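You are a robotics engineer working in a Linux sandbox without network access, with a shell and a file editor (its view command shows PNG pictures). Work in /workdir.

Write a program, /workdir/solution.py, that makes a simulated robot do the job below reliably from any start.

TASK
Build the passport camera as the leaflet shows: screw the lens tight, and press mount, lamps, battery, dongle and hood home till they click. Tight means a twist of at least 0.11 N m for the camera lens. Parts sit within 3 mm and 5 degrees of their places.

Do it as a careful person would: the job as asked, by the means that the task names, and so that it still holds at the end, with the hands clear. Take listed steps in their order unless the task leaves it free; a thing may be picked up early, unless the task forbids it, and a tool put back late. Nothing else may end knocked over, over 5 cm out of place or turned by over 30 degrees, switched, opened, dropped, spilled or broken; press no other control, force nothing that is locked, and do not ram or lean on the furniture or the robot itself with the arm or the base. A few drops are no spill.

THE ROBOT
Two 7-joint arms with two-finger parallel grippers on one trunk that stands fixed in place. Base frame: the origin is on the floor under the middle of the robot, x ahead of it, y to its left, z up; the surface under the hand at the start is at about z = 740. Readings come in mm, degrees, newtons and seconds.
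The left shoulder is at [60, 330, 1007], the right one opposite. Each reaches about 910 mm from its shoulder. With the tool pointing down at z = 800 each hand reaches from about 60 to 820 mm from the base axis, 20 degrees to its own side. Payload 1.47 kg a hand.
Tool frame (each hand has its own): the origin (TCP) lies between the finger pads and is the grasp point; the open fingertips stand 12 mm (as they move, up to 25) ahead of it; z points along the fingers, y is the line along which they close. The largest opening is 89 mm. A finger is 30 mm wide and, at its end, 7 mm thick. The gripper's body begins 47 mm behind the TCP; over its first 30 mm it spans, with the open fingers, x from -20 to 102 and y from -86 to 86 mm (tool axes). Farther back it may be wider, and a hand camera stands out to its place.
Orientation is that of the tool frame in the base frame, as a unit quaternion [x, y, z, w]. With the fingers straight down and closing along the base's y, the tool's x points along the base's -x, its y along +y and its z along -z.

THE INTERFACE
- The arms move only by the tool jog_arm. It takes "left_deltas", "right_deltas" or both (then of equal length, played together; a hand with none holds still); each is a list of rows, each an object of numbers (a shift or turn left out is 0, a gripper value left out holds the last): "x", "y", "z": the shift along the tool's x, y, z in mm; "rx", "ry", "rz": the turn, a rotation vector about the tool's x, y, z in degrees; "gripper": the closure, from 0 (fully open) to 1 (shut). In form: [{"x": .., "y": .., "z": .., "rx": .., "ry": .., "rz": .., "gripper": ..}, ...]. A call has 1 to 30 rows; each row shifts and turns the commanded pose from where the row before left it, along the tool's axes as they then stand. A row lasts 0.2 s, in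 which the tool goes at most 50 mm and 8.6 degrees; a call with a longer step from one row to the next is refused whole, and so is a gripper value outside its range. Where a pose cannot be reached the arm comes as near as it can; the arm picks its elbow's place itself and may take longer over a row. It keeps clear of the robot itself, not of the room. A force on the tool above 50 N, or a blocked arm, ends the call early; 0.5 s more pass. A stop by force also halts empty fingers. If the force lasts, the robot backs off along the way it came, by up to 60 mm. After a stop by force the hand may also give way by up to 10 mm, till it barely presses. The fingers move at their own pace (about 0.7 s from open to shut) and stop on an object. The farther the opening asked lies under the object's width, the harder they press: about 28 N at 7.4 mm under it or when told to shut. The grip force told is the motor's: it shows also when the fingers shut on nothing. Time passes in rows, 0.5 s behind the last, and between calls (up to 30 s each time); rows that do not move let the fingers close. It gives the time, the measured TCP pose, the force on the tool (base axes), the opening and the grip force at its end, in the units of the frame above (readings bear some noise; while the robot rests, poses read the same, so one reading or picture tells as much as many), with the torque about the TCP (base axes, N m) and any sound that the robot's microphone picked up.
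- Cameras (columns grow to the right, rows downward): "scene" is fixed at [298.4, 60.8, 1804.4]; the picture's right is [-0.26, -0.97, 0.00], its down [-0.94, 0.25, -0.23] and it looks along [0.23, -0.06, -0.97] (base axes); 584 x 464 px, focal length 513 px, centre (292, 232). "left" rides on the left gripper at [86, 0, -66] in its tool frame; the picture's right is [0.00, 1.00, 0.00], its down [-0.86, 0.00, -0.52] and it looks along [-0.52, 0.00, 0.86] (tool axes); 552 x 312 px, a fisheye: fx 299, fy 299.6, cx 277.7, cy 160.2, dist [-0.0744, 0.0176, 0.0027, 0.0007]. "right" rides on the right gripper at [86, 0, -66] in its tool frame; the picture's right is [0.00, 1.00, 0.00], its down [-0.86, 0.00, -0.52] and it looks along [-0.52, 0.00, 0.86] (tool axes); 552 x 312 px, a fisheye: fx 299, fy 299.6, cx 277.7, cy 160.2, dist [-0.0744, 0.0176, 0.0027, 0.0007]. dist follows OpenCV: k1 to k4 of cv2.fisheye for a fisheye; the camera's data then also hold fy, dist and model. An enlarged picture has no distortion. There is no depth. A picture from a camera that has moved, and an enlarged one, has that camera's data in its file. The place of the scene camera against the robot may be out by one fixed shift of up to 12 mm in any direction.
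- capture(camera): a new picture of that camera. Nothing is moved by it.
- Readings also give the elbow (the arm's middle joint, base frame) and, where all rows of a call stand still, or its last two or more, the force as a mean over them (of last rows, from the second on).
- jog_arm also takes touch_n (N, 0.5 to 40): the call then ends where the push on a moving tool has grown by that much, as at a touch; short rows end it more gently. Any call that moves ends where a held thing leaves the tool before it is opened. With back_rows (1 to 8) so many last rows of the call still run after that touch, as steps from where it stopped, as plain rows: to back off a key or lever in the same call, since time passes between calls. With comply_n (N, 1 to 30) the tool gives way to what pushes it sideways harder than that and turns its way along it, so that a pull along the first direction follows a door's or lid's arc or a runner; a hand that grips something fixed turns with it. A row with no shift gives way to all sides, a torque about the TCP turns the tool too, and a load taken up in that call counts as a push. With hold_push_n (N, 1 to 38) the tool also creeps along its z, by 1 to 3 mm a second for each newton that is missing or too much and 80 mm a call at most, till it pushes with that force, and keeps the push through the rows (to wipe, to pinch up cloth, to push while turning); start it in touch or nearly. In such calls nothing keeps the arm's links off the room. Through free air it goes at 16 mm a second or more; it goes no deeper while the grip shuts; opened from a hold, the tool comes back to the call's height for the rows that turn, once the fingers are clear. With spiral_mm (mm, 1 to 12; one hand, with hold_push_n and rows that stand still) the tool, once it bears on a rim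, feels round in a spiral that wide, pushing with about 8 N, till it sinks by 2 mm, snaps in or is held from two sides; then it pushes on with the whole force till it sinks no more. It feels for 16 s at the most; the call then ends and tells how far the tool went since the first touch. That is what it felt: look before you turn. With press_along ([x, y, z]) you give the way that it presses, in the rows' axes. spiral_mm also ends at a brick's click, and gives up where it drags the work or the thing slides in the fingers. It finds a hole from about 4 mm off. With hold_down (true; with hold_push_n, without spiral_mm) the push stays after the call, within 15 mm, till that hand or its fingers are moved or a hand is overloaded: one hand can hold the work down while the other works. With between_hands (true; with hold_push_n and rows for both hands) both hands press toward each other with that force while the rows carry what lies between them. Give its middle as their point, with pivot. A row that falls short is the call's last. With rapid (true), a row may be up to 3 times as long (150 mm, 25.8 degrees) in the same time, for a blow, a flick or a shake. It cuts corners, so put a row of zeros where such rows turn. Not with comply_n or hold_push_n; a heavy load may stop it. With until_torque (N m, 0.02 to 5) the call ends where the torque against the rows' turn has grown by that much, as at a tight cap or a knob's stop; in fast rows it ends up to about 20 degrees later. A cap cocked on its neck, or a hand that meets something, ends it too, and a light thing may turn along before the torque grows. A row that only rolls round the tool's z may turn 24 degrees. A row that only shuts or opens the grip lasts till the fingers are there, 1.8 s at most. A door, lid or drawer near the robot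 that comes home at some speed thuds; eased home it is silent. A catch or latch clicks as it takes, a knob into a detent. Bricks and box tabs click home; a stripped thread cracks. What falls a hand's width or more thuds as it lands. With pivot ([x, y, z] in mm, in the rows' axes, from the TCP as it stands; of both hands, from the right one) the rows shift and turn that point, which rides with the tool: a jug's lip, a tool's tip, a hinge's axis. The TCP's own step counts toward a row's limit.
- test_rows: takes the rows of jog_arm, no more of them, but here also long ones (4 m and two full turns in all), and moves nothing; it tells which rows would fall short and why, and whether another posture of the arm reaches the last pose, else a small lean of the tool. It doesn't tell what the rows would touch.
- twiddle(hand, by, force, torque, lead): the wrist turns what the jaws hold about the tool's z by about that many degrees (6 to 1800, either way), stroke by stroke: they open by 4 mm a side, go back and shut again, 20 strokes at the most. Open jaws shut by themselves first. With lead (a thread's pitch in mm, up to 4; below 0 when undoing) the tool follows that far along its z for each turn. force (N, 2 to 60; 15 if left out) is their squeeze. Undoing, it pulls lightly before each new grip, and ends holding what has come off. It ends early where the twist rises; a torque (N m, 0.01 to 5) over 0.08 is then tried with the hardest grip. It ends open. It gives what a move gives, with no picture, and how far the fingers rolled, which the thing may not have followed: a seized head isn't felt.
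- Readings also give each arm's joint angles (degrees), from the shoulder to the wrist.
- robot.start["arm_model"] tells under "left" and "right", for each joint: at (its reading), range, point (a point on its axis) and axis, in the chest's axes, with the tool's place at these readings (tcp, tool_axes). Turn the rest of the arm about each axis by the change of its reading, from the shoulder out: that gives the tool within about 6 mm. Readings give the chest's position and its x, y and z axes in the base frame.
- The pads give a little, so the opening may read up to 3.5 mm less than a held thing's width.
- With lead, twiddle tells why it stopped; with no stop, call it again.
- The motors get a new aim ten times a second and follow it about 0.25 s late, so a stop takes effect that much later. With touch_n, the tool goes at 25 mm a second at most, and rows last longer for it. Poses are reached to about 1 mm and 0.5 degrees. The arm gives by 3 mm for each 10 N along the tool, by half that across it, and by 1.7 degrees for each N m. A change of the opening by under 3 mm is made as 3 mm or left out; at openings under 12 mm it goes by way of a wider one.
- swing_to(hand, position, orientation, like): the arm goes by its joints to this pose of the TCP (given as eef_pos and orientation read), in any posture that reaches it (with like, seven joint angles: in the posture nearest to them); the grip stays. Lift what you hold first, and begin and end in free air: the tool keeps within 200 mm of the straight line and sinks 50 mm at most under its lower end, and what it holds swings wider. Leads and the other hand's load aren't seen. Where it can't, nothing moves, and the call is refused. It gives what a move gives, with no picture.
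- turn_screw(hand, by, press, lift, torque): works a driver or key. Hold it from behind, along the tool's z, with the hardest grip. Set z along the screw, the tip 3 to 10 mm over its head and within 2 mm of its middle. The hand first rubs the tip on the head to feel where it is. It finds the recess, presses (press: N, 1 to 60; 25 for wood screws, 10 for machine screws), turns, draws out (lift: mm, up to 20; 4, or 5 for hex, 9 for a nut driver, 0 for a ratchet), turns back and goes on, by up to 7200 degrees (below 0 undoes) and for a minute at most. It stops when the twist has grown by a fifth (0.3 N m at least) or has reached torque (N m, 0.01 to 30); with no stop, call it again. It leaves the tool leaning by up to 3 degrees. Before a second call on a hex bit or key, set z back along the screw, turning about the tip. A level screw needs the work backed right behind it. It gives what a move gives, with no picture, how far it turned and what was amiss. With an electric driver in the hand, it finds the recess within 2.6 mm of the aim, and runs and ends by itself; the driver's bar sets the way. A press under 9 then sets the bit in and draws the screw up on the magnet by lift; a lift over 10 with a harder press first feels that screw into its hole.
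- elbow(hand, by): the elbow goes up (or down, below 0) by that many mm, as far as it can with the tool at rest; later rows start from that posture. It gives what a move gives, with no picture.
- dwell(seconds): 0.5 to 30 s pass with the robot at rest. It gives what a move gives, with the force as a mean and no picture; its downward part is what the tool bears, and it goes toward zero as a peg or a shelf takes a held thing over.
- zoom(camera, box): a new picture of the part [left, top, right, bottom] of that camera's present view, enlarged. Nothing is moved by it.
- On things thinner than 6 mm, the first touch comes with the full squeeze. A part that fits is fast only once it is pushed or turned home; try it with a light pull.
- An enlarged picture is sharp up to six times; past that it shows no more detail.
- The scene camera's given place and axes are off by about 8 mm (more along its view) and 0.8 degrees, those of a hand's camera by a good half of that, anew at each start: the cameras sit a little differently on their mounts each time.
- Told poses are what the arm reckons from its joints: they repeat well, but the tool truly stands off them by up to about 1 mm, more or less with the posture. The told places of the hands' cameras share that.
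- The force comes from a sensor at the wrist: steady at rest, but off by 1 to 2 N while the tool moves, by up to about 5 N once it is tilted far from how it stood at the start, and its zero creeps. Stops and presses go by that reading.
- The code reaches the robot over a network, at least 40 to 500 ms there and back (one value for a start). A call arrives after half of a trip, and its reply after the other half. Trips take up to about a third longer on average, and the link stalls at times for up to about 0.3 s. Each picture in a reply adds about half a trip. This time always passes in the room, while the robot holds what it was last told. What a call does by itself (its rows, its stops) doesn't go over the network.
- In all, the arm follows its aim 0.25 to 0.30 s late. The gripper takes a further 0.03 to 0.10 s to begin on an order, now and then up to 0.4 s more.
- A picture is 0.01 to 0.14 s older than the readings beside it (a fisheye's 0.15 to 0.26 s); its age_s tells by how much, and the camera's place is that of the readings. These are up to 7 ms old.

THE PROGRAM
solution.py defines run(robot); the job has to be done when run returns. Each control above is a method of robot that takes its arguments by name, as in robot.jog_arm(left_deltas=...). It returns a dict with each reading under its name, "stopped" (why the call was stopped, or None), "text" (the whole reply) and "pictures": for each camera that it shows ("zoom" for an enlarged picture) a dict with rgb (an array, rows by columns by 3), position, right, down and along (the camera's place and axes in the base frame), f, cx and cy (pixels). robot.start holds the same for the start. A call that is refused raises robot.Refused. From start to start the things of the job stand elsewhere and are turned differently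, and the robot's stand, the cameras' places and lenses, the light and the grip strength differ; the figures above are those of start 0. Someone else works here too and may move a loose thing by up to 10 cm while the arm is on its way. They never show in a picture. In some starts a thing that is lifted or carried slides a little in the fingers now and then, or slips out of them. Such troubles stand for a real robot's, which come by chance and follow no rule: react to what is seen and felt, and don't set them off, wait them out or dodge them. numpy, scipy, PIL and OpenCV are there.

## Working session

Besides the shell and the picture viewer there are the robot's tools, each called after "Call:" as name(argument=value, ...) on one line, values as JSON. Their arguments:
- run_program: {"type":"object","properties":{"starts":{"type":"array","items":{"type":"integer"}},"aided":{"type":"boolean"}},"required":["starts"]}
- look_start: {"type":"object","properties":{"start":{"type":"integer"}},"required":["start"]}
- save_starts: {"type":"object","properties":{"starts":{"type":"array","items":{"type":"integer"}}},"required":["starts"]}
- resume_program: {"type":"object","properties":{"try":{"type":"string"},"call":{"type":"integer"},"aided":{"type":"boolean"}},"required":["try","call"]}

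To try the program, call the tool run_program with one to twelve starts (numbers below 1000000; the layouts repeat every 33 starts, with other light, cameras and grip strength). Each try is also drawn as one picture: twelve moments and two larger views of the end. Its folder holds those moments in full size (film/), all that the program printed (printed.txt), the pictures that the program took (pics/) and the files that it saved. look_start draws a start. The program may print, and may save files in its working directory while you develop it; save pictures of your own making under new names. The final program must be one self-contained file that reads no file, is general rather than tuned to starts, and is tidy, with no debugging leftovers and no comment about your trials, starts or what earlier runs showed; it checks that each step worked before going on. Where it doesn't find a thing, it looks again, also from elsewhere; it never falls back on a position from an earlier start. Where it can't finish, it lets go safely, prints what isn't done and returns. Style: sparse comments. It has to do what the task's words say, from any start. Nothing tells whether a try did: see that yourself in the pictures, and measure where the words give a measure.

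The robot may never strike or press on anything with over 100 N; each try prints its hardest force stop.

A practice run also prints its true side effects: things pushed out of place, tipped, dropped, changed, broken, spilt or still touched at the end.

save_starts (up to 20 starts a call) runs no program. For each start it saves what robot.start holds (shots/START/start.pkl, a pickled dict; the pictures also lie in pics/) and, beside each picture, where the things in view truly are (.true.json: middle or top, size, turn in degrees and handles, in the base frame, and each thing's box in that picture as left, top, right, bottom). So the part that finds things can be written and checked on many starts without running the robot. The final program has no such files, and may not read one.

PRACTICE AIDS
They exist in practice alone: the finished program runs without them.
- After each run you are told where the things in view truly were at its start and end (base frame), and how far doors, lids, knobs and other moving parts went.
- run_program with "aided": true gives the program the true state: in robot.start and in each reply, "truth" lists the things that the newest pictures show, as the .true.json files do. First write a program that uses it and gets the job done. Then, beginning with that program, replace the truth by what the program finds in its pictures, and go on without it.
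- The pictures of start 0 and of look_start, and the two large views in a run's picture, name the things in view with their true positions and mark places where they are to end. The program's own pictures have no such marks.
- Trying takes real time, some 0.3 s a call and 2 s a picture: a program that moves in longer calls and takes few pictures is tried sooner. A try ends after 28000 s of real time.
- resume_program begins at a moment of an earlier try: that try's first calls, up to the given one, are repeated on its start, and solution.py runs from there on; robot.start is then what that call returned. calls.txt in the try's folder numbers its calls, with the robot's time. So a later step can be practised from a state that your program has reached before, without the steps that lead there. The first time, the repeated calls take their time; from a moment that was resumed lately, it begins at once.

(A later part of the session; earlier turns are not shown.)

```bash
cd /workdir && ls && cat build.sh && wc -l src/* && cat src/p1_base.py src/p2_shapes.py
```

```text
build.sh
col.py
colours.pkl
core.py
dv.py
f1.py
f2.py
lay.py
mont.py
pics
rect.py
runs
sh.py
shots
solution.py
src
start0
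t1.py
t2.py
t3.py
t4.py
t5.py
t6.py
t7.py
t8.py
t9.py
v
x1.npy
x_base.py
x_fit.py
#!/bin/bash
# build.sh [dev file]: concatenates src/p*.py (+ optional dev tail)
cat src/p[0-9]*.py > core.py
if [ -n "$1" ]; then cat core.py "$@" > solution.py; else cp core.py solution.py; fi
   77 src/p1_base.py
  152 src/p2_shapes.py
  262 src/p3_vision.py
  209 src/p4_world.py
  226 src/p5_plan.py
  137 src/p6_arm.py
  287 src/p7_task.py
 1350 total
"""Builds the passport camera: finds each part with the hand cameras, plans a grip that
reaches both the part and its seat, aims by sight and presses or screws the part home."""
import re
from collections import namedtuple
from copy import copy
from functools import lru_cache
from itertools import product

import cv2
import numpy as np
from scipy.spatial.transform import Rotation

TABLE = 740.0
UP = np.array([0.0, 0.0, 1.0])
HANDS = ("left", "right")
SIDE = {"left": 1, "right": -1}
OPEN = 88.8


class Setback(Exception):
    """A step did not work; the part has to be found and taken anew."""


def rot(x=0.0, y=0.0, z=0.0):
    return Rotation.from_rotvec([x, y, z], degrees=True).as_matrix()


def rotvec(R):
    return Rotation.from_matrix(R).as_rotvec(degrees=True)


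def norm(v):
    return np.linalg.norm(v, axis=-1)


def wrap(angle):
    return (angle + 180) % 360 - 180


def bearing(v):
    return np.degrees(np.arctan2(v[1], v[0]))


class Pose(namedtuple("Pose", "p R")):
    def __matmul__(self, other):
        return Pose(self.p + self.R @ other.p, self.R @ other.R)

    def __call__(self, points):
        return np.asarray(points, float) @ self.R.T + self.p

    def inv(self):
        return Pose(-self.R.T @ self.p, self.R.T)

    def moved(self, shift):
        return Pose(self.p + shift, self.R)

    def turned(self, R):
        return Pose(self.p, R @ self.R)


def at(x, y, z, yaw=0.0):
    return Pose(np.array([x, y, z], float), rot(z=yaw))


def pointing(yaw, pitch=0.0):
    """Tool axes: fingers down, camera toward yaw, fingers swung toward the camera by pitch."""
    (cy, cp), (sy, sp) = np.cos(np.radians([yaw, pitch])), np.sin(np.radians([yaw, pitch]))
    return np.array([[cy * cp, sy, cy * sp], [sy * cp, -cy, sy * sp], [sp, 0, -cp]])


def yaw_pitch(R):
    return bearing(R[:, 1]) + 90, np.degrees(np.arctan2(R[2, 0], -R[2, 2]))


def tip(width):
    """How far the fingertips stand ahead of the TCP."""
    return np.sqrt(56 ** 2 - (width / 2 - 8.5) ** 2) - 30.8


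# ---------------------------------------------------------------- shapes

# Red, green, blue and spread of hue of each colour, once the table is balanced to TABLE_GREEN.
TABLE_GREEN = (158, 184, 155)
COLOURS = {
    "table": [(170, 194, 168, 1.2), (157, 183, 154, 1.0), (153, 183, 151, 1.2)],
    "white": [(275, 304, 284, 1.8), (240, 253, 244, 1.4), (215, 227, 201, 1.8)],
    "grey": [(98, 105, 104, 1.3), (67, 78, 72, 1.4)],
    "black": [(38, 45, 38, 2.5), (39, 41, 36, 5.2)],
    "green": [(86, 132, 82, 5.7), (58, 118, 68, 4.2)],
    "blue": [(85, 112, 137, 4.0), (61, 92, 137, 3.7)],
    "navy": [(54, 61, 87, 5.8)],
    "teal": [(102, 173, 151, 10.3)],
    "yellow": [(197, 213, 158, 2.9), (182, 168, 60, 4.4), (149, 154, 76, 5.3)],
    "orange": [(159, 114, 73, 3.8), (161, 95, 50, 5.8)],
    "red": [(162, 58, 46, 8.7), (119, 70, 65, 7.5)],
    "purple": [(123, 99, 159, 3.2), (108, 97, 127, 4.1), (91, 67, 126, 4.9)],
}
# The colours that a face may show, and the shade that its edges are sought by.
LOOKS = {
    "table": (("table",), (150, 175, 147)),
    "white": (("white",), (225, 228, 215)),
    "grey": (("grey",), (95, 100, 100)),
    "black": (("black", "navy"), (30, 32, 29)),
    "green": (("green",), (58, 120, 68)),
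    "blue": (("blue", "navy"), (62, 94, 145)),
    "glass": (("navy", "blue"), (42, 50, 85)),
    "teal": (("teal", "white"), (78, 168, 148)),
    "yellow": (("yellow",), (175, 160, 55)),
    "label": (("yellow", "white"), (215, 200, 80)),
    "orange": (("orange", "red"), (185, 95, 42)),
    "red": (("red",), (175, 48, 38)),
    "purple": (("purple",), (105, 68, 140)),
    "steel": (("white", "grey", "black"), None),
    "hole": ((), (20, 35, 35)),
    "wall": ((), (100, 105, 105)),
    "mirror": ((), (100, 115, 100)),
    "finger": ((), (30, 32, 29)),
}


def ring(r, z, x=0.0, y=0.0, n=40):
    a = np.linspace(0, 2 * np.pi, n, endpoint=False)
    return np.c_[x + r * np.cos(a), y + r * np.sin(a), np.full(n, z)]


def slab(hx, hy, z, x=0.0, y=0.0, r=0.0):
    a = np.radians(np.repeat([0, 90, 180, 270], 4) + np.tile([0, 30, 60, 90], 4))
    sx, sy = np.repeat([1, -1, -1, 1], 4), np.repeat([1, 1, -1, -1], 4)
    return np.c_[x + sx * (hx - r) + r * np.cos(a), y + sy * (hy - r) + r * np.sin(a), np.full(16, z)]


def solid(look, *outlines):
    return look, np.vstack(outlines)


def drum(look, r, z0, z1, x=0.0, y=0.0):
    return solid(look, ring(r, z0, x, y), ring(r, z1, x, y))


def block(look, hx, hy, z0, z1, x=0.0, y=0.0, r=0.0):
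    steps = [(r * (1 - np.sin(a)), r * (1 - np.cos(a))) for a in np.radians([0, 30, 60, 90] if r else [0])]
    return solid(look, *[slab(hx - i, hy - i, z, x, y, r - i) for i, d in steps for z in (z0 + d, z1 - d)])


def pin_holes(z):
    return [solid("hole", ring(3.1, z, 19 * s, 19 * s)) for s in (1, -1)]


def lamp(colour):
    dome = [ring(9.5 * np.cos(a), 15.3 + 5.2 * np.sin(a)) for a in np.radians(np.arange(0, 90, 14))]
    return [drum("mirror", 9.45, 0, 6.1), solid(colour, ring(9.5, 6.1), *dome)]


def socket(colour, x, y):
    return [drum("wall" if colour == "white" else "mirror", 13.55, 26, 32, x, y),
            solid(colour, ring(13.55, 32, x, y)), solid("wall", ring(9.7, 32, x, y))]


def recess(x, y, outer, inner, z):
    return [block("wall", *outer, 26, z, x, y), solid("white", slab(*outer, z, x, y)),
            solid("wall", slab(*inner, z, x, y))]


RAILS = 10.0
CENTRE = (-30.0, 0.0)
BAY = (88.0, 30.0)
PORT = (88.0, -45.0)
SOCKETS = [(CENTRE[0] + 60 * np.cos(k * np.pi / 4), 60 * np.sin(k * np.pi / 4)) for k in range(8)]

# Convex pieces, listed from the bottom up in each thing's own frame.
SHAPES = {
    "housing": [block("grey", 115, 77.5, 0, 26, r=2)]
    + [piece for k, xy in enumerate(SOCKETS) for piece in socket("white" if k % 4 else "red", *xy)]
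    + recess(*BAY, (20.6, 29.6), (17.6, 26.6), 33) + recess(*PORT, (11.45, 7.7), (6.35, 2.6), 35)
    + [drum("mirror", 2.2, 26, 41, CENTRE[0] + s, s) for s in (19, -19)],
    "board": [block("green", 26, 26, 0, 4), *pin_holes(4), drum("green", 8, 4, 11.5),
              solid("white", ring(8, 11.5)), solid("purple", slab(5, 4, 11.5))],
    "mount": [block("blue", 26, 26, 0, 8), *pin_holes(8), drum("blue", 16, 8, 14),
              solid("white", ring(16, 14)), solid("wall", ring(12.45, 14))],
    "filter": [drum("yellow", 12, 0, 10), solid("teal", ring(9.3, 10))],
    "pod": lamp("white"),
    "emitter": lamp("red"),
    "dongle": [block("steel", 6, 2.25, 0, 9.5), block("purple", 9.3, 5.95, 9.5, 44, r=2.8)],
    "battery": [block("black", 17, 26, 0, 21.8, r=3), solid("label", slab(13.6, 18.1, 21.8))],
    "lens": [drum("black", 21, 0, 14), drum("mirror", 21.4, 14, 24), drum("black", 21, 24, 36),
             drum("black", 17.5, 36, 44), solid("glass", ring(14.4, 44))],
    "hood": [drum("orange", 21.8, 0, 10), solid("orange", ring(21.8, 9), ring(25.95, 12.6), ring(25.95, 24)),
             solid("mirror", ring(23.3, 24))],
}


POINTS = {kind: np.vstack([points for _, points in shape]) for kind, shape in SHAPES.items()}

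# colour: what it is found by; widths: across its x and y (one if round); middle: height of the grip point;
# lows: heights of the fingertips over its underside; rim: how far above home it meets its seat;
# drop: how far above home it may be let go; press: opening of the fingers that press it till it clicks;
# base: what it is aimed at; lean: largest tilt of the tool at the seat; rests: turns by which it may lie.
Part = namedtuple("Part", "colour widths middle lows rim drop press base lean rests")
LYING, FLIPPED, SIDEWAYS = (90, 0), (180, 0), (0, 90)
PARTS = {
    "board": Part("green", (52, 52), 2, (-2, 1), 15, 4, None, "housing", 25, [(0, 0)]),
    "mount": Part("blue", (52, 52), 4, (1.8,), 11, 0, 19, "housing", 25, [(0, 0)]),
    "filter": Part("yellow", (24,), 5, (3.5,), 6, 3.5, None, "mount", 25, [(0, 0), LYING]),
    "pod": Part("white", (18.9,), 10, (8, 10), 6, 0, 0, "housing", 40, [(0, 0), LYING, FLIPPED]),
    "emitter": Part("red", (18.9,), 10, (8, 10), 6, 0, 0, "housing", 40, [(0, 0), LYING, FLIPPED]),
    "battery": Part("black", (34, 52), 11, (9.5,), 7, 0, 0, "housing", 32, [(0, 0), LYING, SIDEWAYS, FLIPPED]),
    "dongle": Part("purple", (18.6, 12), 32, (25,), 9, 0, 0, "housing", 58, [LYING, SIDEWAYS]),
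    "lens": Part("black", (42,), 22, (16,), 5, 0, None, "mount", 0, [(0, 0), LYING, FLIPPED]),
    "hood": Part("orange", (51.6,), 18, (10,), 8, 0, 40, "lens", 25, [(0, 0), FLIPPED, LYING]),
}
# The leaflet's steps, with each part's place on the housing.
STEPS = [
    [("board", (*CENTRE, 26))],
    [("mount", (*CENTRE, 30))],
    [("filter", (*CENTRE, 38))],
    [("pod" if k % 4 else "emitter", (*xy, 26)) for k, xy in enumerate(SOCKETS)],
    [("battery", (*BAY, 26))],
    [("dongle", (*PORT, 26))],
    [("lens", (*CENTRE, 39))],
    [("hood", (*CENTRE, 75))],
]


def finger_shape(width):
    t = tip(width)
    return [piece for s in (1, -1) for piece in (
        block("finger", 16.5, 4.5, t - 48, t + 1, y=s * (width / 2 + 4.3)),
        block("finger", 9, 4.5, t - 48, t - 9, y=s * (width / 2 + 11)),
        block("finger", 19, 22, -70, t - 42, y=s * (width / 2 + 22)))]
```

```bash
cd /workdir && cat src/p3_vision.py
```

```text
# ---------------------------------------------------------------- vision

def tone(rgb):
    rgb = np.asarray(rgb, np.float32) + 12
    logs = np.log(rgb)
    return np.stack([logs[..., 0] - logs[..., 1], logs[..., 2] - logs[..., 1], np.log(rgb.mean(-1))], -1)


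def classify(rgb):
    """For each colour, how likely each pixel is of it."""
    seen = tone(rgb)
    odds = {}
    for name, shades in COLOURS.items():
        widths = [np.float32([s[3], 1.5 * s[3], 30]) / 100 for s in shades]
        odds[name] = sum((1 + (((seen - tone(s[:3])) / w) ** 2).sum(-1) / 9) ** -6 / w[0] ** 2
                         for s, w in zip(shades, widths))
    total = sum(odds.values())
    return {name: o / total for name, o in odds.items()}


def white_balance(views):
    grid = np.mgrid[350:720:8, -520:520:8, TABLE:TABLE + 1].reshape(3, -1).T
    seen = []
    for view in views:
        u = view.project(grid)
        column, row = np.rint(u[view.inside(u, 30)]).astype(int).T
        seen.append(view.rgb[row, column][view.paint(view.front, tuple(view.size))[row, column] == 0])
    return np.array(TABLE_GREEN) / np.median(np.vstack(seen), 0)


class View:
    """A picture, with the corrected pose of its camera and what the hand hides in it."""

    def __init__(self, shot, offset=None, gain=1.0):
        self.shot = shot
        axes = Rotation.from_matrix(np.array([shot["right"], shot["down"], shot["along"]]).T).as_matrix()
        self.told = Pose(np.array(shot["position"], float), axes)
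        self.camera = self.told if offset is None else self.told @ offset
        self.rgb = cv2.GaussianBlur(shot["rgb"].astype(np.float32), (0, 0), 0.7) * np.float32(gain)
        self.size = np.array(self.rgb.shape[1::-1])
        self.tool = None
        self.front = []
        self.classes = {}

    def project(self, points, camera=None):
        camera, shot = camera or self.camera, self.shot
        d = (points - camera.p) @ camera.R
        if "dist" in shot:
            r = norm(d[..., :2]) + 1e-9
            t = np.arctan2(r, d[..., 2])
            scale = t * (1 + sum(k * t ** (2 * i + 2) for i, k in enumerate(shot["dist"]))) / r
        else:
            scale = 1 / np.maximum(d[..., 2], 5.0)
        focal = [shot["f"], shot.get("fy", shot["f"])]
        return d[..., :2] * scale[..., None] * focal + [shot["cx"] - 0.5, shot["cy"] - 0.5]

    def px_per_mm(self, point):
        return self.shot["f"] / norm(point - self.camera.p)

    def inside(self, pixels, margin=0):
        return ((pixels >= margin) & (pixels <= self.size - 1 - margin)).all(-1)

    def sample(self, pixels):
        pixels = pixels.astype(np.float32)
        return cv2.remap(self.rgb, pixels[..., 0], pixels[..., 1], cv2.INTER_LINEAR, borderMode=cv2.BORDER_REPLICATE)

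    def colours(self, shrink):
        if shrink not in self.classes:
            small = cv2.resize(self.rgb, None, fx=1 / shrink, fy=1 / shrink, interpolation=cv2.INTER_AREA)
            self.classes[shrink] = classify(small)
        return self.classes[shrink]

    def pieces(self, shape, pose):
        """The pieces of a thing in the base frame, in the order in which they cover each other."""
        placed = [(look, pose(points)) for look, points in shape]
        height = pose.inv()(self.camera.p)[2]
        return placed[::-1] if height < shape[0][1][:, 2].max() else placed

    def paint(self, pieces, size, shrink=1, corner=(0, 0)):
        """Each pixel's piece, counted from 1."""
        canvas = np.zeros(size[::-1], np.uint8)
        for number, (_, points) in enumerate(pieces, 1):
            pixels = np.clip((self.project(points) + 0.5) / shrink - 0.5 - corner, -3000, 3000)
            cv2.fillConvexPoly(canvas, cv2.convexHull(np.rint(pixels * 16).astype(np.int32)), number, shift=4)
        return canvas


def outline(view, shape, pose, behind=(), before=()):
    """Points on the thing's visible edges, their directions and the colour step across them."""
    own = view.pieces(shape, pose)
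    pieces = [*behind, *own, *before]
    canvas = view.paint(pieces, tuple(view.size))
    shade = np.array([LOOKS[look][1] or (np.nan,) * 3 for look in ["table"] + [look for look, _ in pieces]], float)
    found = [np.zeros((0, 9))]
    for number, (look, points) in enumerate(own, len(behind) + 1):
        pixels = view.project(points)
        hull = cv2.convexHull(pixels.astype(np.float32), returnPoints=False)[:, 0]
        a, b = hull, np.roll(hull, -1)
        lengths = norm(pixels[b] - pixels[a])
        ends = np.cumsum(lengths)
        if ends[-1] < 12 or look == "mirror":
            continue
        along = np.linspace(0, ends[-1], int(np.clip(ends[-1] / 9, 10, 160)), endpoint=False) + 0.5
        i = np.searchsorted(ends, along)
        share = (1 - (ends[i] - along) / lengths[i])[:, None]
        spot = points[a[i]] * (1 - share) + points[b[i]] * share
        way = points[b[i]] - points[a[i]]
        way /= norm(way)[:, None]
        u, n = across(view.project, spot, way)
        keep = view.inside(u, 5)
        spot, way, u, n = spot[keep], way[keep], u[keep], n[keep]
        inner, outer = (canvas[tuple(np.rint(u + s * n).astype(int).T[::-1])] for s in (-2, 2))
        step = shade[inner] - shade[outer]
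        keep = (inner == number) & (outer < number) & (norm(step) > 35)
        found.append(np.c_[pose.inv()(spot), way @ pose.R, step][keep])
    found = np.vstack(found)
    return found[:, :3], found[:, 3:6], found[:, 6:] / norm(found[:, 6:])[:, None]


def across(project, points, ways):
    u = project(points)
    t = project(points + 0.1 * ways) - u
    return u, np.c_[t[:, 1], -t[:, 0]] / (norm(t)[:, None] + 1e-12)


def seek_edges(view, u, n, steps, reach):
    """How far out along n the strongest edge of the wanted colour step lies, and whether there is one."""
    s = np.arange(-reach - 1.5, reach + 1.6, 0.5)
    line = u[:, None] + n[:, None] * s[:, None]
    side = n[:, None, ::-1] * [1, -1]
    profile = sum(view.sample(line + k * side) for k in (-1.5, 0, 1.5)) / 3
    slope = np.einsum("ijk,ik->ij", profile[:, :-2] - profile[:, 2:], steps)
    i, rows = slope[:, 1:-1].argmax(1) + 1, np.arange(len(u))
    a, b, c = (slope[rows, i + k] for k in (-1, 0, 1))
    offset = s[i + 1] + 0.5 * np.clip(0.5 * (a - c) / (a - 2 * b + c - 1e-6), -1, 1)
    return offset, (b > 4) & (b >= a) & (b >= c) & view.inside(u + n * offset[:, None], 2)


def fit_edges(edges, project, spread, reaches):
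    """Finds the parameters (zero at the start, likely within spread) that lay a model on the edges seen.

    edges(x) lists (view, points, ways, steps); project(x, view, points) gives pixels.
    Returns the parameters and the share of the model's edge points that then lie on an edge."""
    spread = np.maximum(spread, 1e-4)
    x, share = np.zeros(len(spread)), 0.0
    for reach in reaches:
        slopes, misses, count = [], [], 0
        for view, points, ways, steps in edges(x):
            if len(points):
                u, n = across(lambda p: project(x, view, p), points, ways)
                offset, ok = seek_edges(view, u, n, steps, reach)
                moved = [((project(x + d, view, points) - u) * n).sum(1) / 0.01 for d in np.eye(len(x)) * 0.01]
                slopes.append(np.transpose(moved)[ok])
                misses.append(offset[ok])
                count += len(points)
        if count < 12:
            return x, 0.0
        J, miss, d = np.vstack(slopes), np.concatenate(misses), np.zeros(len(x))
        for scale in np.geomspace(reach, max(0.5, reach / 6), 12):
            w = 1 / (1 + ((J @ d - miss) / scale) ** 2) ** 2 / (3 * scale) ** 2
            d = np.linalg.solve(J.T @ (J * w[:, None]) + np.diag(spread ** -2.0), J.T @ (w * miss) - x / spread ** 2)
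        x, share = x + d, (np.abs(J @ d - miss) < 1.5).sum() / count
    return x, share


def narrowing(reach):
    return [*np.geomspace(max(reach, 4), 3, 5), 2.5]


def fit_pose(view, kind, pose, spread, reach, axes=np.eye(3), behind=(), before=()):
    """Refines a thing's pose by shifts along and turns about the given axes; reach is in mm."""
    def place(x):
        return pose.moved(axes @ x[:3]).turned(rot(*axes @ x[3:]))

    x, share = fit_edges(lambda x: [(view, *outline(view, SHAPES[kind], place(x), behind, before))],
                         lambda x, v, points: v.project(place(x)(points)),
                         np.array(spread, float), narrowing(reach * view.px_per_mm(pose.p)))
    return place(x), share


def finger_edges(width):
    t, half = tip(width), 0.5075 * width
    lines = [((15.3, 2.6, -0.9), (15.3, 6, -0.9)), ((15.3, 7.1, -1), (15.3, 7.1, -11)),
             ((-12, 0, 0.3), (11, 0, 0.3)), ((-15.7, 0, -25), (-15.7, 0, -4)),
             ((7.1, 14.2, -11), (7.1, 14.2, -29))]
    points, ways = [], []
    for s in (1, -1):
        for line in lines:
            a, b = (np.array(line) + [0, half, t]) * [1, s, 1]
            points.append(np.linspace(a, b, 12))
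            ways.append(np.tile(s * (b - a) / norm(b - a), (12, 1)))
    return np.vstack(points), np.vstack(ways), np.full((120, 3), -0.577)


def calibrate(views, widths):
    """The camera's true pose in its told frame, from where the fingers show."""
    def offset(x):
        return Pose(x[:3], rot(*x[3:]))

    x, share = fit_edges(lambda x: [(v, *finger_edges(w)) for v, w in zip(views, widths)],
                         lambda x, v, points: v.project(v.tool(points), v.told @ offset(x)),
                         np.array([4, 4, 4, 0.4, 0.4, 0.4]), [80, 60, 45, 30, 20, 12, 8, 5, 3, 3])
    return offset(x), share


def match(view, kind, poses, radius, known=()):
    """Slides each pose's picture over the view, up to radius mm; gives the best pose and its score."""
    shape, start = SHAPES[kind], poses[0].p
    girth = np.ptp(POINTS[kind], axis=0).max()
    shrink = int(np.clip(view.px_per_mm(start) * girth / 45, 1, 8))
    colours, scale = view.colours(shrink), view.px_per_mm(start) / shrink
    size = colours["table"].shape[::-1]
    seen = np.float32(view.paint([*view.front, *known], size, shrink) == 0)
    slide, rim = int(radius * scale) + 1, max(2, int(0.15 * girth * scale))
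    main = PARTS[kind].colour if kind in PARTS else "grey"
    pad = slide + int(2 * girth * scale) + rim
    maps = {look: np.pad((sum(colours[c] for c in LOOKS[look][0]) - 0.5) * seen, pad)
            for look in {look for look, _ in shape} if LOOKS[look][0]}
    best = (-np.inf, 0.0, poses[0])
    for pose in poses:
        pieces = view.pieces(shape, pose)
        pixels = view.project(pose(POINTS[kind])) / shrink
        low, high = pixels.min(0).astype(int) - rim, pixels.max(0).astype(int) + rim + 1
        x0, y0 = low - slide + pad
        x1, y1 = high + slide + pad
        if min(x0, y0) < 0 or x1 > size[0] + 2 * pad or y1 > size[1] + 2 * pad:
            continue
        canvas = view.paint(pieces, tuple(high - low), shrink, low)
        looks = np.array([""] + [look for look, _ in pieces])[canvas]
        around = (cv2.dilate(canvas, cv2.getStructuringElement(cv2.MORPH_ELLIPSE, (2 * rim + 1,) * 2)) > 0) & (canvas == 0)
        total = -cv2.matchTemplate(np.maximum(maps[main][y0:y1, x0:x1], 0), np.float32(around), cv2.TM_CCORR)
        for look, chance in maps.items():
            total += cv2.matchTemplate(chance[y0:y1, x0:x1], np.float32(looks == look), cv2.TM_CCORR)
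        _, top, _, where = cv2.minMaxLoc(total)
        if top > best[0]:
            middle = pose(POINTS[kind].mean(0))
            goal = view.project(middle) + (np.array(where) - slide) * shrink
            best = (top, 2 * top / np.isin(looks, list(maps)).sum(), pose.moved(slide_to(view, middle, goal) - middle))
    return best[2], best[1]


def slide_to(view, point, pixel):
    """The point at the same height that shows at this pixel."""
    for _ in range(6):
        u = view.project(point + np.array([[0, 0, 0], [1, 0, 0], [0, 1, 0]]))
        step = np.linalg.lstsq((u[1:] - u[0]).T, pixel - u[0], rcond=None)[0]
        point = point + np.append(np.clip(step, -150, 150), 0)
    return point


def by_pin_holes(view, kind, pose):
    """The square plate's pose, turned by a quarter if its holes lie on the other diagonal."""
    top = SHAPES[kind][0][1][:, 2].max()

    def contrast(plate):
        hole, face = (np.array([view.sample(view.project(plate(ring(r, top, s, s)))[None])[0] for s in (19, -19)])
                      for r in (2, 5))
        return norm(hole - np.median(face, 1, keepdims=True)).mean()

    return max((pose, pose @ at(0, 0, 0, 90)), key=contrast)
```

```bash
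cd /workdir && cat src/p4_world.py src/p5_plan.py
```

```text
# ---------------------------------------------------------------- the table and what is on it

class Thing:
    def __init__(self, kind, pose, score=1.0):
        self.kind, self.pose, self.score = kind, pose, score

    @property
    def middle(self):
        return self.pose([0, 0, PARTS[self.kind].middle])

    @property
    def bottom(self):
        return self.pose(POINTS[self.kind])[:, 2].min()

    def pieces(self):
        return [(look, self.pose(points)) for look, points in SHAPES[self.kind]]


def is_round(kind):
    return len(PARTS[kind].widths) == 1


def standing(kind, R, point, level):
    """The pose in which the part, turned by R, has its grip point over this point and rests at this level."""
    x, y, _ = point - R[:, 2] * PARTS[kind].middle
    return Pose(np.array([x, y, level - (POINTS[kind] @ R[2]).min()]), R)


def resting(kind, rest, point, level, step):
    R = rot(*rest)
    upright = abs(R[2, 2]) > 0.9
    span = 360 if not upright else step if is_round(kind) else 180
    return [standing(kind, rot(z=yaw) @ R, point, level) for yaw in range(0, span, step)]


def footprints(pieces):
    """Upright rounded boxes round the pieces: x, y, cos, sin, half sizes, radius, top."""
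    boxes = []
    for _, points in pieces:
        if np.ptp(points[:, 2]) > 0.5:
            flat = np.float32(points[:, :2])
            (x, y), (a, b), turn = cv2.minAreaRect(flat)
            r = min(a, b) / 2 if cv2.contourArea(cv2.convexHull(flat)) < 0.82 * a * b else 0
            boxes.append([x, y, np.cos(np.radians(turn)), np.sin(np.radians(turn)),
                          a / 2 - r, b / 2 - r, r, points[:, 2].max()])
    return np.reshape(boxes, (-1, 8))


def gaps(points, boxes):
    """Distance from each point to each box."""
    x, y, c, s, hx, hy, r, top = boxes.T
    dx, dy = points[:, :1] - x, points[:, 1:2] - y
    u, v = np.abs(dx * c + dy * s) - hx, np.abs(dy * c - dx * s) - hy
    flat = np.hypot(np.maximum(u, 0), np.maximum(v, 0)) + np.minimum(np.maximum(u, v), 0) - r
    up = points[:, 2:3] - top
    return np.hypot(np.maximum(flat, 0), np.maximum(up, 0)) + np.minimum(np.maximum(flat, up), 0)


def plan_grid(height):
    x, y = np.meshgrid(1039 - 2.0 * np.arange(400), 619 - 2.0 * np.arange(620), indexing="ij")
    return np.stack([x, y, np.full_like(x, height)], -1)


def shown(view, points, known=()):
    """Where the points lie in the picture, and which of them show there."""
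    u = view.project(points)
    column, row = np.moveaxis(np.clip(np.rint(u), 0, view.size - 1).astype(int), -1, 0)
    hidden = cv2.dilate(view.paint([*view.front, *known], tuple(view.size)), np.ones((5, 5)))
    return u, (row, column), view.inside(u, 2) & (hidden[row, column] == 0)


def plan_view(views, height):
    """The views merged into one from straight above, true at this height."""
    grid = plan_grid(height)
    rgb, best = np.tile(np.float32(TABLE_GREEN), (*grid.shape[:2], 1)), np.full(grid.shape[:2], np.inf)
    for view in views:
        u, _, seen = shown(view, grid)
        distance = norm(grid - view.camera.p)
        take = seen & (distance < best)
        rgb[take], best[take] = view.sample(u)[take], distance[take]
    return View(dict(rgb=rgb, position=[640, 0, height + 1e5], right=[0, -1, 0], down=[-1, 0, 0],
                     along=[0, 0, -1], f=5e4, cx=310, cy=200))


class World:
    def __init__(self):
        self.housing = None
        self.leaflet = []
        self.seated = []
        self.loose = []
        self.clutter = np.zeros((0, 8))

    def assembly(self):
        return [Thing("housing", self.housing)] + [Thing(kind, self.housing @ at(*place)) for kind, place in self.seated]

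    def pieces(self, things):
        return [piece for thing in things for piece in thing.pieces()]

    def obstacles(self, without=None):
        things = [t for t in self.assembly() + self.loose if t is not without]
        return np.vstack([footprints(self.pieces(things) + self.leaflet), self.clutter])

    def level(self, point):
        x, y, _ = self.housing.inv()(point)
        return TABLE + 26 if abs(x) < 115 and abs(y) < 77.5 else TABLE

    def find_housing(self, views):
        poses = [at(600, 0, TABLE, yaw) for yaw in range(0, 360, 4)]
        pose, score = match(plan_view(views, TABLE + 28), "housing", poses, 300)
        if score < 0.25:
            raise Setback("the housing is not in sight")
        fits = [fit_pose(view, "housing", pose, [4, 4, 0, 0, 0, 2], 6, before=view.front) for view in views
                if shown(view, pose(ring(70, 26)))[2].mean() > 0.7]
        self.housing = max(fits + [(pose, 0.3)], key=lambda fit: fit[1])[0]

    def find_leaflet(self, views):
        """Its foot is the long straight border with paper behind it and none before it."""
        plan = plan_view(views, TABLE)
        housing = plan.paint(Thing("housing", self.housing).pieces(), tuple(plan.size))
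        housing = cv2.dilate(housing, np.ones((5, 5))) > 0
        paper = np.float32(plan.colours(1)["white"] * ~housing)
        bare = np.float32(np.maximum(plan.colours(1)["table"], housing))
        grid = np.moveaxis(np.mgrid[-180:200:2, -560:560:4, 0:1][..., 0], 0, -1)
        best = (0.3, None)
        for yaw in np.arange(-30, 30.1, 1.0):
            frame = at(800, 0, TABLE, yaw)
            u = np.float32(plan.project(frame(grid)))
            behind, before = (cv2.blur(cv2.remap(m, u, None, cv2.INTER_LINEAR), (1, 5)) for m in (paper, bare))
            _, score, _, (j, i) = cv2.minMaxLoc(cv2.blur(behind[6:] * before[:-6], (85, 1)))
            if score > best[0]:
                best = (score, (frame, grid[i + 3, 0, 0], j, 1 - before[min(i + 8, len(grid) - 1)]))
        if best[1] is None:
            raise Setback("the leaflet is not in sight")
        frame, foot, j, covered = best[1]
        right, left = (grid[0, j + s * np.cumsum(covered[j::s][:75] - 0.6).argmax(), 1] for s in (-1, 1))
        half = max(left - right, 380) / 2 + 8
        frame = frame @ at(foot, (left + right) / 2, 0)
        self.leaflet = [solid("mirror", frame(slab(95 - z / 4, half, z - 20, 95 + z / 4 - 10)),
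                              frame(slab(95 - z / 4, half, z, 95 + z / 4 - 10))) for z in range(20, 300, 20)]

    def sightings(self, view, kind, known):
        """Blobs of the part's colour in one view that its shape fits."""
        part = PARTS[kind]
        colours = LOOKS[part.colour][0] + {"filter": ("teal",), "battery": ("yellow",)}.get(kind, ())
        known = known + [piece for piece in self.pieces(self.assembly())
                         if piece[0] != "grey" and set(LOOKS[piece[0]][0] or colours) & set(colours)]
        free = view.paint(view.front + known, tuple(view.size)) == 0
        blur = 0.3 * min(part.widths) * view.shot["f"] / (view.camera.p[2] - TABLE)
        evidence = np.float32(sum(view.colours(1)[c] for c in colours) * free)
        _, patches, extents, _ = cv2.connectedComponentsWithStats(np.uint8(evidence > 0.5))
        blobs = cv2.GaussianBlur(evidence, (0, 0), blur)
        peaks = (blobs == cv2.dilate(blobs, np.ones((2 * int(2 * blur) + 1,) * 2))) & (blobs > 0.25)
        for row, column in np.argwhere(peaks):
            pixel = np.array([column, row])
            point = slide_to(view, np.append(view.camera.p[:2], TABLE + 10), pixel)
            level = self.level(point) + RAILS * (kind == "board")
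            point = slide_to(view, point + UP * (level - TABLE), pixel)
            if 280 < point[0] < 990 and abs(point[1]) < 620 and view.inside(pixel, 2 * blur):
                pose, score = max((match(view, kind, resting(kind, rest, point, level, 30), 14, known)
                                   for rest in part.rests[:2 if self.seated else 1]), key=lambda m: m[1])
                upright = abs(pose.R[2, 2] - rot(*part.rests[0])[2, 2]) < 0.1
                patch = patches[row, column]
                sprawling = patch and extents[patch, 2:4].max() > 2.2 * max(part.widths) * view.px_per_mm(point) * (1 + (kind == "dongle"))
                aside = norm((point - view.camera.p)[:2]) / 2000
                yield Thing(kind, pose, score - 0.15 * (not upright) - 0.5 * sprawling - aside)

    def find_parts(self, views):
        wanted = [kind for step in STEPS for kind, place in step if (kind, place) not in self.seated]
        seen = [thing for kind in set(wanted) for view in views for thing in self.sightings(view, kind, self.leaflet)]
        self.loose = []
        for thing in sorted(seen, key=lambda t: -t.score + 0.5 * (t.kind == "pod")):
            apart = all(norm((thing.middle - t.middle)[:2]) > 0.42 * (max(PARTS[t.kind].widths) + 22) for t in self.loose)
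            if apart and thing.score > -0.1 and thing.kind in wanted:
                wanted.remove(thing.kind)
                self.loose.append(thing)

    def find_clutter(self, views):
        grid = plan_grid(TABLE + 5)[30:-20, 10:-10]
        known = self.pieces(self.assembly() + self.loose) + self.leaflet
        bare, covered = np.zeros((2, *grid.shape[:2]))
        for view in views:
            _, pixels, seen = shown(view, grid, known)
            weight = seen / norm(grid - view.camera.p) ** 6
            table = view.colours(1)["table"][pixels]
            bare, covered = bare + weight * table, covered + weight * (1 - table)
        covered = cv2.morphologyEx(np.uint8(covered > 1.5 * bare), cv2.MORPH_OPEN, np.ones((2, 2)))
        spots = grid[::3, ::3][covered[::3, ::3] > 0]
        spots = spots[gaps(spots * [1, 1, 0], footprints(known)).min(1) > 7]
        boards = [t.middle for t in self.loose if t.kind == "board"]
        self.clutter = np.reshape([[x, y, 1, 0, 0, 0, 4, TABLE + (RAILS - 0.5 if any(norm(b - [x, y, z]) < 150 for b in boards) else 15)]
                                   for x, y, z in spots], (-1, 8))

    def update(self, views):
        self.find_housing(views)
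        self.find_leaflet(views)
        self.find_parts(views)
        self.find_clutter(views)


def centred(hold, kind):
    """A thing's pose in the tool once the fingers have squared it and brought it between them."""
    R, middle = hold.R, hold([0, 0, PARTS[kind].middle])
    axes = [R[:, 2]] if is_round(kind) else [axis for axis in R.T if abs(axis[1]) < 0.7]
    for axis in axes:
        flat = axis * [1, 0, 1]
        R = rot(*np.degrees(np.cross(axis, flat / norm(flat)))) @ R
    return Pose(middle * [1, 0, 1] - R[:, 2] * PARTS[kind].middle, R)


# ---------------------------------------------------------------- planning

PITCHES = (0, 7, -7, 14, -14, 22, -22, 30, -30, 38, -38, 45, -45, 52, -52)
LOOK_RISE = 50.0
Plan = namedtuple("Plan", "cost arm grip width opening goal")


@lru_cache(None)
def hand_points(opening):
    """Points on the hand, each with the room that it needs."""
    t, h = tip(opening), opening / 2
    points = [(x, h + y, t - z, 0) for x in (-15, -7.5, 0, 7.5, 15) for y in (0, 7) for z in (0, 8)]
    points += [(x, h + y, t - z, 0.5) for x, y in ((15, 7), (-15, 7), (8, 14), (-8, 14)) for z in (10, 20, 32)]
    points += [(x, y, z, 5) for x in (-20, 20) for y, z in
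               ((h + 20, t - 45), (h / 2 + 42, -38), (h * 0.7 + 56, -48), (h * 0.7 + 56, -68))]
    points += [(x, y, z, 8) for x, z in ((26, -47), (-26, -47), (38, -100), (-38, -100), (38, -150), (-38, -150))
               for y in (0, 26, 52)]
    points += [(x, y, z, 9) for x, z in ((-58, -88), (-58, -130), (75, -66), (88, -66), (102, -68), (112, -85), (112, -105))
               for y in (0, 16)]
    points += [(x, y, z, 10) for r, depth in ((55, -195), (100, -250)) for x, y, z in ring(r, depth, n=12) if y > -1]
    return np.unique(np.vstack([points, np.multiply(points, [1, -1, 1, 1])]), axis=0)


def room(pose, points, boxes):
    """The room left between these points of the tool and the table, and each of the boxes near them."""
    placed = pose(points[:, :3])
    return np.append((gaps(placed, boxes) - points[:, 3:]).min(0), (placed[:, 2] - points[:, 3]).min() - TABLE)


def near(boxes, point, distance=170):
    """The boxes that a hand at this point could meet."""
    return boxes[gaps(np.array([[*point[:2], 0]]), boxes)[0] < np.where(boxes[:, 7] < TABLE + 16, 0.5, 1) * distance]


def spare_reach(arm, pose):
    wrist = pose.p - 246.8 * pose.R[:, 2] - arm.shoulder
    along = wrist @ pose.R[:, 2]
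    return 649 - np.hypot(along, np.sqrt(max(wrist @ wrist - along ** 2, 0)) - 76)


def twist(arm, pose):
    """How far the last joint stands from its middle, roughly."""
    return wrap(yaw_pitch(pose.R)[0] - bearing(pose.p - arm.shoulder))


def strain(arm, pose, opening, boxes, rise):
    """How awkward a pose is; infinite where the hand cannot take it or rise from it."""
    pitch, turn = abs(yaw_pitch(pose.R)[1]), abs(twist(arm, pose))
    spare = min(spare_reach(arm, pose), spare_reach(arm, pose.moved(rise * UP)))
    if spare < 5 or turn > 140 - 0.7 * pitch:
        return np.inf
    left = room(pose, hand_points(round(opening)), boxes)
    if left.min() < 0.3:
        return np.inf
    crowding = min(np.exp(-left / 3).sum(), 1.5 * np.exp(-left.min() / 3))
    return (turn / 110) ** 2 + 4 * np.exp((5 - spare) / 12) + 2 * crowding + pitch / 30


def tool_over(point, yaw, pitch, width, corner=35):
    """The pose with the fingertips' lowest edge at the height of this point, the pads about it."""
    R = pointing(yaw, pitch)
    anchor = R @ [-15 * np.clip(pitch / corner, -1, 1), 0, tip(width)]
    lowest = R @ [-15 * np.sign(pitch), 0, tip(width)]
    return Pose(point - [anchor[0], anchor[1], lowest[2]], R)


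def grips(thing):
    """The ways to take a thing: pose of the tool, width, and a cost."""
    part, R = PARTS[thing.kind], thing.pose.R
    upright = abs(R[2, 2]) > 0.9
    if is_round(thing.kind):
        sides = [(yaw, part.widths[0]) for yaw in (range(0, 180, 15) if upright else [bearing(R[:, 2])])]
    else:
        sides = [(bearing(R[:, i]) + 90, part.widths[i]) for i in (0, 1) if abs(R[2, i]) < 0.5]
    lows = part.lows if R[2, 2] > 0.9 else [max(1.5, thing.middle[2] - thing.bottom - 10)]
    for (yaw, width), flip, pitch, (rank, low) in product(sides, (0, 180), PITCHES, enumerate(lows)):
        if abs(pitch) <= (part.lean + 20 if thing.kind == "board" else 60):
            point = np.append(thing.middle[:2], thing.bottom + low)
            yield tool_over(point, yaw + flip, pitch, width), width, rank + width / 25


def openings(width):
    return min(width + 14, OPEN), min(width + 7, OPEN)


def reachable_grips(arms, thing, world):
    boxes = near(world.obstacles(thing), thing.middle)
    for arm, (grip, width, cost) in product(arms, list(grips(thing))):
        for rank, opening in enumerate(openings(width)):
            extra = strain(arm, grip, opening, boxes, LOOK_RISE)
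            if extra < np.inf and room(grip, hand_points(round(width)), boxes).min() > 0:
                yield Plan(cost + rank + extra + arm.reluctance(grip), arm, grip, width, opening, None)
                break


def carried(plan, thing):
    """The turns that the held thing can take with the fingers' faces upright: tool pitch and thing's axes at yaw 0."""
    pitch = yaw_pitch(plan.grip.R)[1]
    for change in (0, 90, -90):
        if abs(pitch + change) < 59:
            yield pitch + change, pointing(0, pitch + change) @ plan.grip.R.T @ thing.pose.R


def cheapest(options):
    return min(options, key=lambda plan: plan.cost, default=None)


def plan_seating(arms, thing, seat, world):
    """The best way to take the thing straight to its seat, or None."""
    part = PARTS[thing.kind]
    boxes = near(world.obstacles(thing), seat.p)
    known, best = {}, None
    for plan in sorted(reachable_grips(arms, thing, world), key=lambda plan: plan.cost):
        if best and plan.cost > best.cost:
            break
        hold = plan.grip.inv() @ thing.pose
        for pitch, R in carried(plan, thing):
            if R[2, 2] < 0.98 or abs(pitch) > (part.lean if plan.grip.R[2, 0] * pitch >= 0 else 59) + 0.1:
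                continue
            fitting = bearing(seat.R[:, 0]) - bearing(R[:, 0])
            for yaw in range(0, 360, 15) if is_round(thing.kind) else (fitting, fitting + 180):
                goal = Pose(seat.p, rot(z=yaw) @ R)
                tool = (goal @ hold.inv()).moved(part.drop * UP)
                key = (plan.arm.hand, round(yaw), round(pitch), round(tool.p[2]), plan.width)
                if key not in known:
                    known[key] = strain(plan.arm, tool, openings(plan.width)[1], boxes, part.rim + 14)
                cost = plan.cost + known[key] + abs(twist(plan.arm, tool) - twist(plan.arm, plan.grip)) / 200
                if cost < (best.cost if best else np.inf):
                    best = plan._replace(cost=cost, goal=goal)
    return best


def free_spots(world, thing, towards, count=5):
    """Bare places on the table, well apart, near this point."""
    spots = np.mgrid[380:680:20, -400:401:20, TABLE:TABLE + 1].reshape(3, -1).T
    gap = gaps(spots, world.obstacles(thing)).min(1)
    cost = norm(spots - towards) / 100 + np.maximum(110 - gap, 0) / 12 + 100 * (gap < 45)
    chosen = []
    for spot in spots[np.argsort(cost)]:
        if all(norm(spot - other) > 90 for other in chosen):
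            chosen.append(spot)
            if len(chosen) == count:
                break
    return chosen


def settings_down(plan, thing, spot, boxes):
    """The ways to set the gripped thing down on a spot, resting on a face, each with a cost."""
    hold = plan.grip.inv() @ thing.pose
    for pitch, R in carried(plan, thing):
        for yaw in range(0, 360, 30):
            goal = standing(thing.kind, rot(z=yaw) @ R, spot, TABLE)
            tool = (goal @ hold.inv()).moved((PARTS[thing.kind].drop * (thing.kind == "board") + 0.5) * UP)
            cost = strain(plan.arm, tool, plan.width + 14, boxes, 30)
            if cost < np.inf and not (thing.kind == "dongle" and abs(R[2, 2]) > 0.5):
                yield plan._replace(cost=plan.cost + cost + abs(twist(plan.arm, tool) - twist(plan.arm, plan.grip)) / 200, goal=goal)


def plan_relay(arms, takers, thing, seat, world):
    """The best way to set the thing down where it can be taken anew for its seat, or None."""
    starts = sorted(reachable_grips(takers, thing, world), key=lambda plan: plan.cost)
    kinds = {}
    for plan in starts:
        kinds.setdefault((plan.arm.hand, round(yaw_pitch(plan.grip.R)[1])), plan)
    others, best = copy(world), None
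    for spot in free_spots(world, thing, np.array([520, (thing.middle[1] + 2 * seat.p[1]) / 3, TABLE])):
        boxes, outcomes = near(world.obstacles(thing), spot), {}
        for plan in kinds.values():
            for option in settings_down(plan, thing, spot, boxes):
                axes = option.goal.R[:, 2] if is_round(thing.kind) else option.goal.R[:, ::2].ravel()
                outcomes.setdefault(tuple(np.rint(axes * 1.4).astype(int)), []).append(option)
        for option in map(cheapest, outcomes.values()):
            moved = Thing(thing.kind, option.goal)
            others.loose = [t for t in world.loose if t is not thing]
            onward = plan_seating(arms, moved, seat, others)
            righted = moved.pose.R[2, 2] > thing.pose.R[2, 2] + 0.5
            cost = option.cost + (onward.cost if onward else 30 if righted else np.inf)
            if cost < (best.cost if best else np.inf):
                best = option._replace(cost=cost)
    return best


def plan_touch(arms, point, width, world, without=None):
    """The best arm and pose to bring the fingertips to this point."""
    boxes = near(world.obstacles(without), point)
    options = [Plan(strain(arm, pose.moved(2 * UP), width, boxes, 25) + arm.reluctance(pose), arm, pose, width, width, None)
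               for yaw, pitch in product(range(0, 360, 15), PITCHES[:11])
               for pose in [tool_over(point, yaw, pitch, width, 2)] for arm in arms]
    return cheapest(plan for plan in options if plan.cost < np.inf)


def sweep(arm, a, b, step=36.0, turn=7.0):
    """Poses from a to b, eased at both ends, turning the way that the last joint allows."""
    (yaw, pitch), (end_yaw, end_pitch) = yaw_pitch(a.R), yaw_pitch(b.R)
    swing = twist(arm, b) - twist(arm, a) + wrap(bearing(b.p - arm.shoulder) - bearing(a.p - arm.shoulder))
    rest, end_rest = rotvec(pointing(yaw, pitch).T @ a.R), rotvec(pointing(end_yaw, end_pitch).T @ b.R)
    length = max(norm(b.p - a.p) / step, (np.hypot(swing, end_pitch - pitch) + norm(end_rest - rest)) / turn)
    if length < 0.002:
        return []
    weights = np.r_[0.35, 0.7, np.ones(int(np.ceil(max(length - 2.1, 0)))), 0.7, 0.35] if length > 0.7 else np.ones(1)
    return [Pose(a.p + s * (b.p - a.p), pointing(yaw + s * swing, pitch + s * (end_pitch - pitch))
                 @ rot(*rest + s * (end_rest - rest))) for s in np.cumsum(weights) / weights.sum()]


def route(arm, start, goal, points, boxes):
    """Corners of a way from start to goal: up, across clear of everything, and down."""
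    def raised(pose, z):
        while z > pose.p[2] and spare_reach(arm, pose.moved((z - pose.p[2]) * UP)) < 3:
            z -= 5
        return pose.moved(max(z - pose.p[2], 0) * UP)

    def drawn_in(pose, z, pull):
        return Pose(np.array([min(pose.p[0], max(pose.p[0] - pull, 400)), pose.p[1], z]), pose.R)

    boxes = boxes[(boxes[:, 7] > TABLE + 16)]
    floor = np.array([[600, 0, 1, 0, 900, 900, 0, TABLE + 15]])
    boxes = np.vstack([boxes, floor])
    for rise, pull in sorted(product(range(0, 260, 12), (0, 50, 110, 200)), key=lambda o: o[0] + 0.45 * o[1]):
        z = max(start.p[2], goal.p[2]) + rise
        corners = [raised(start, z), drawn_in(start, z, pull), drawn_in(goal, z, pull), raised(goal, z)]
        if all(spare_reach(arm, pose) > 2 and room(pose, points, boxes).min() > 8
               for a, b in zip(corners, corners[1:]) for pose in [a, *sweep(arm, a, b, 14, 7)]):
            return [*corners, goal]
    raise Setback("no clear way there")
```

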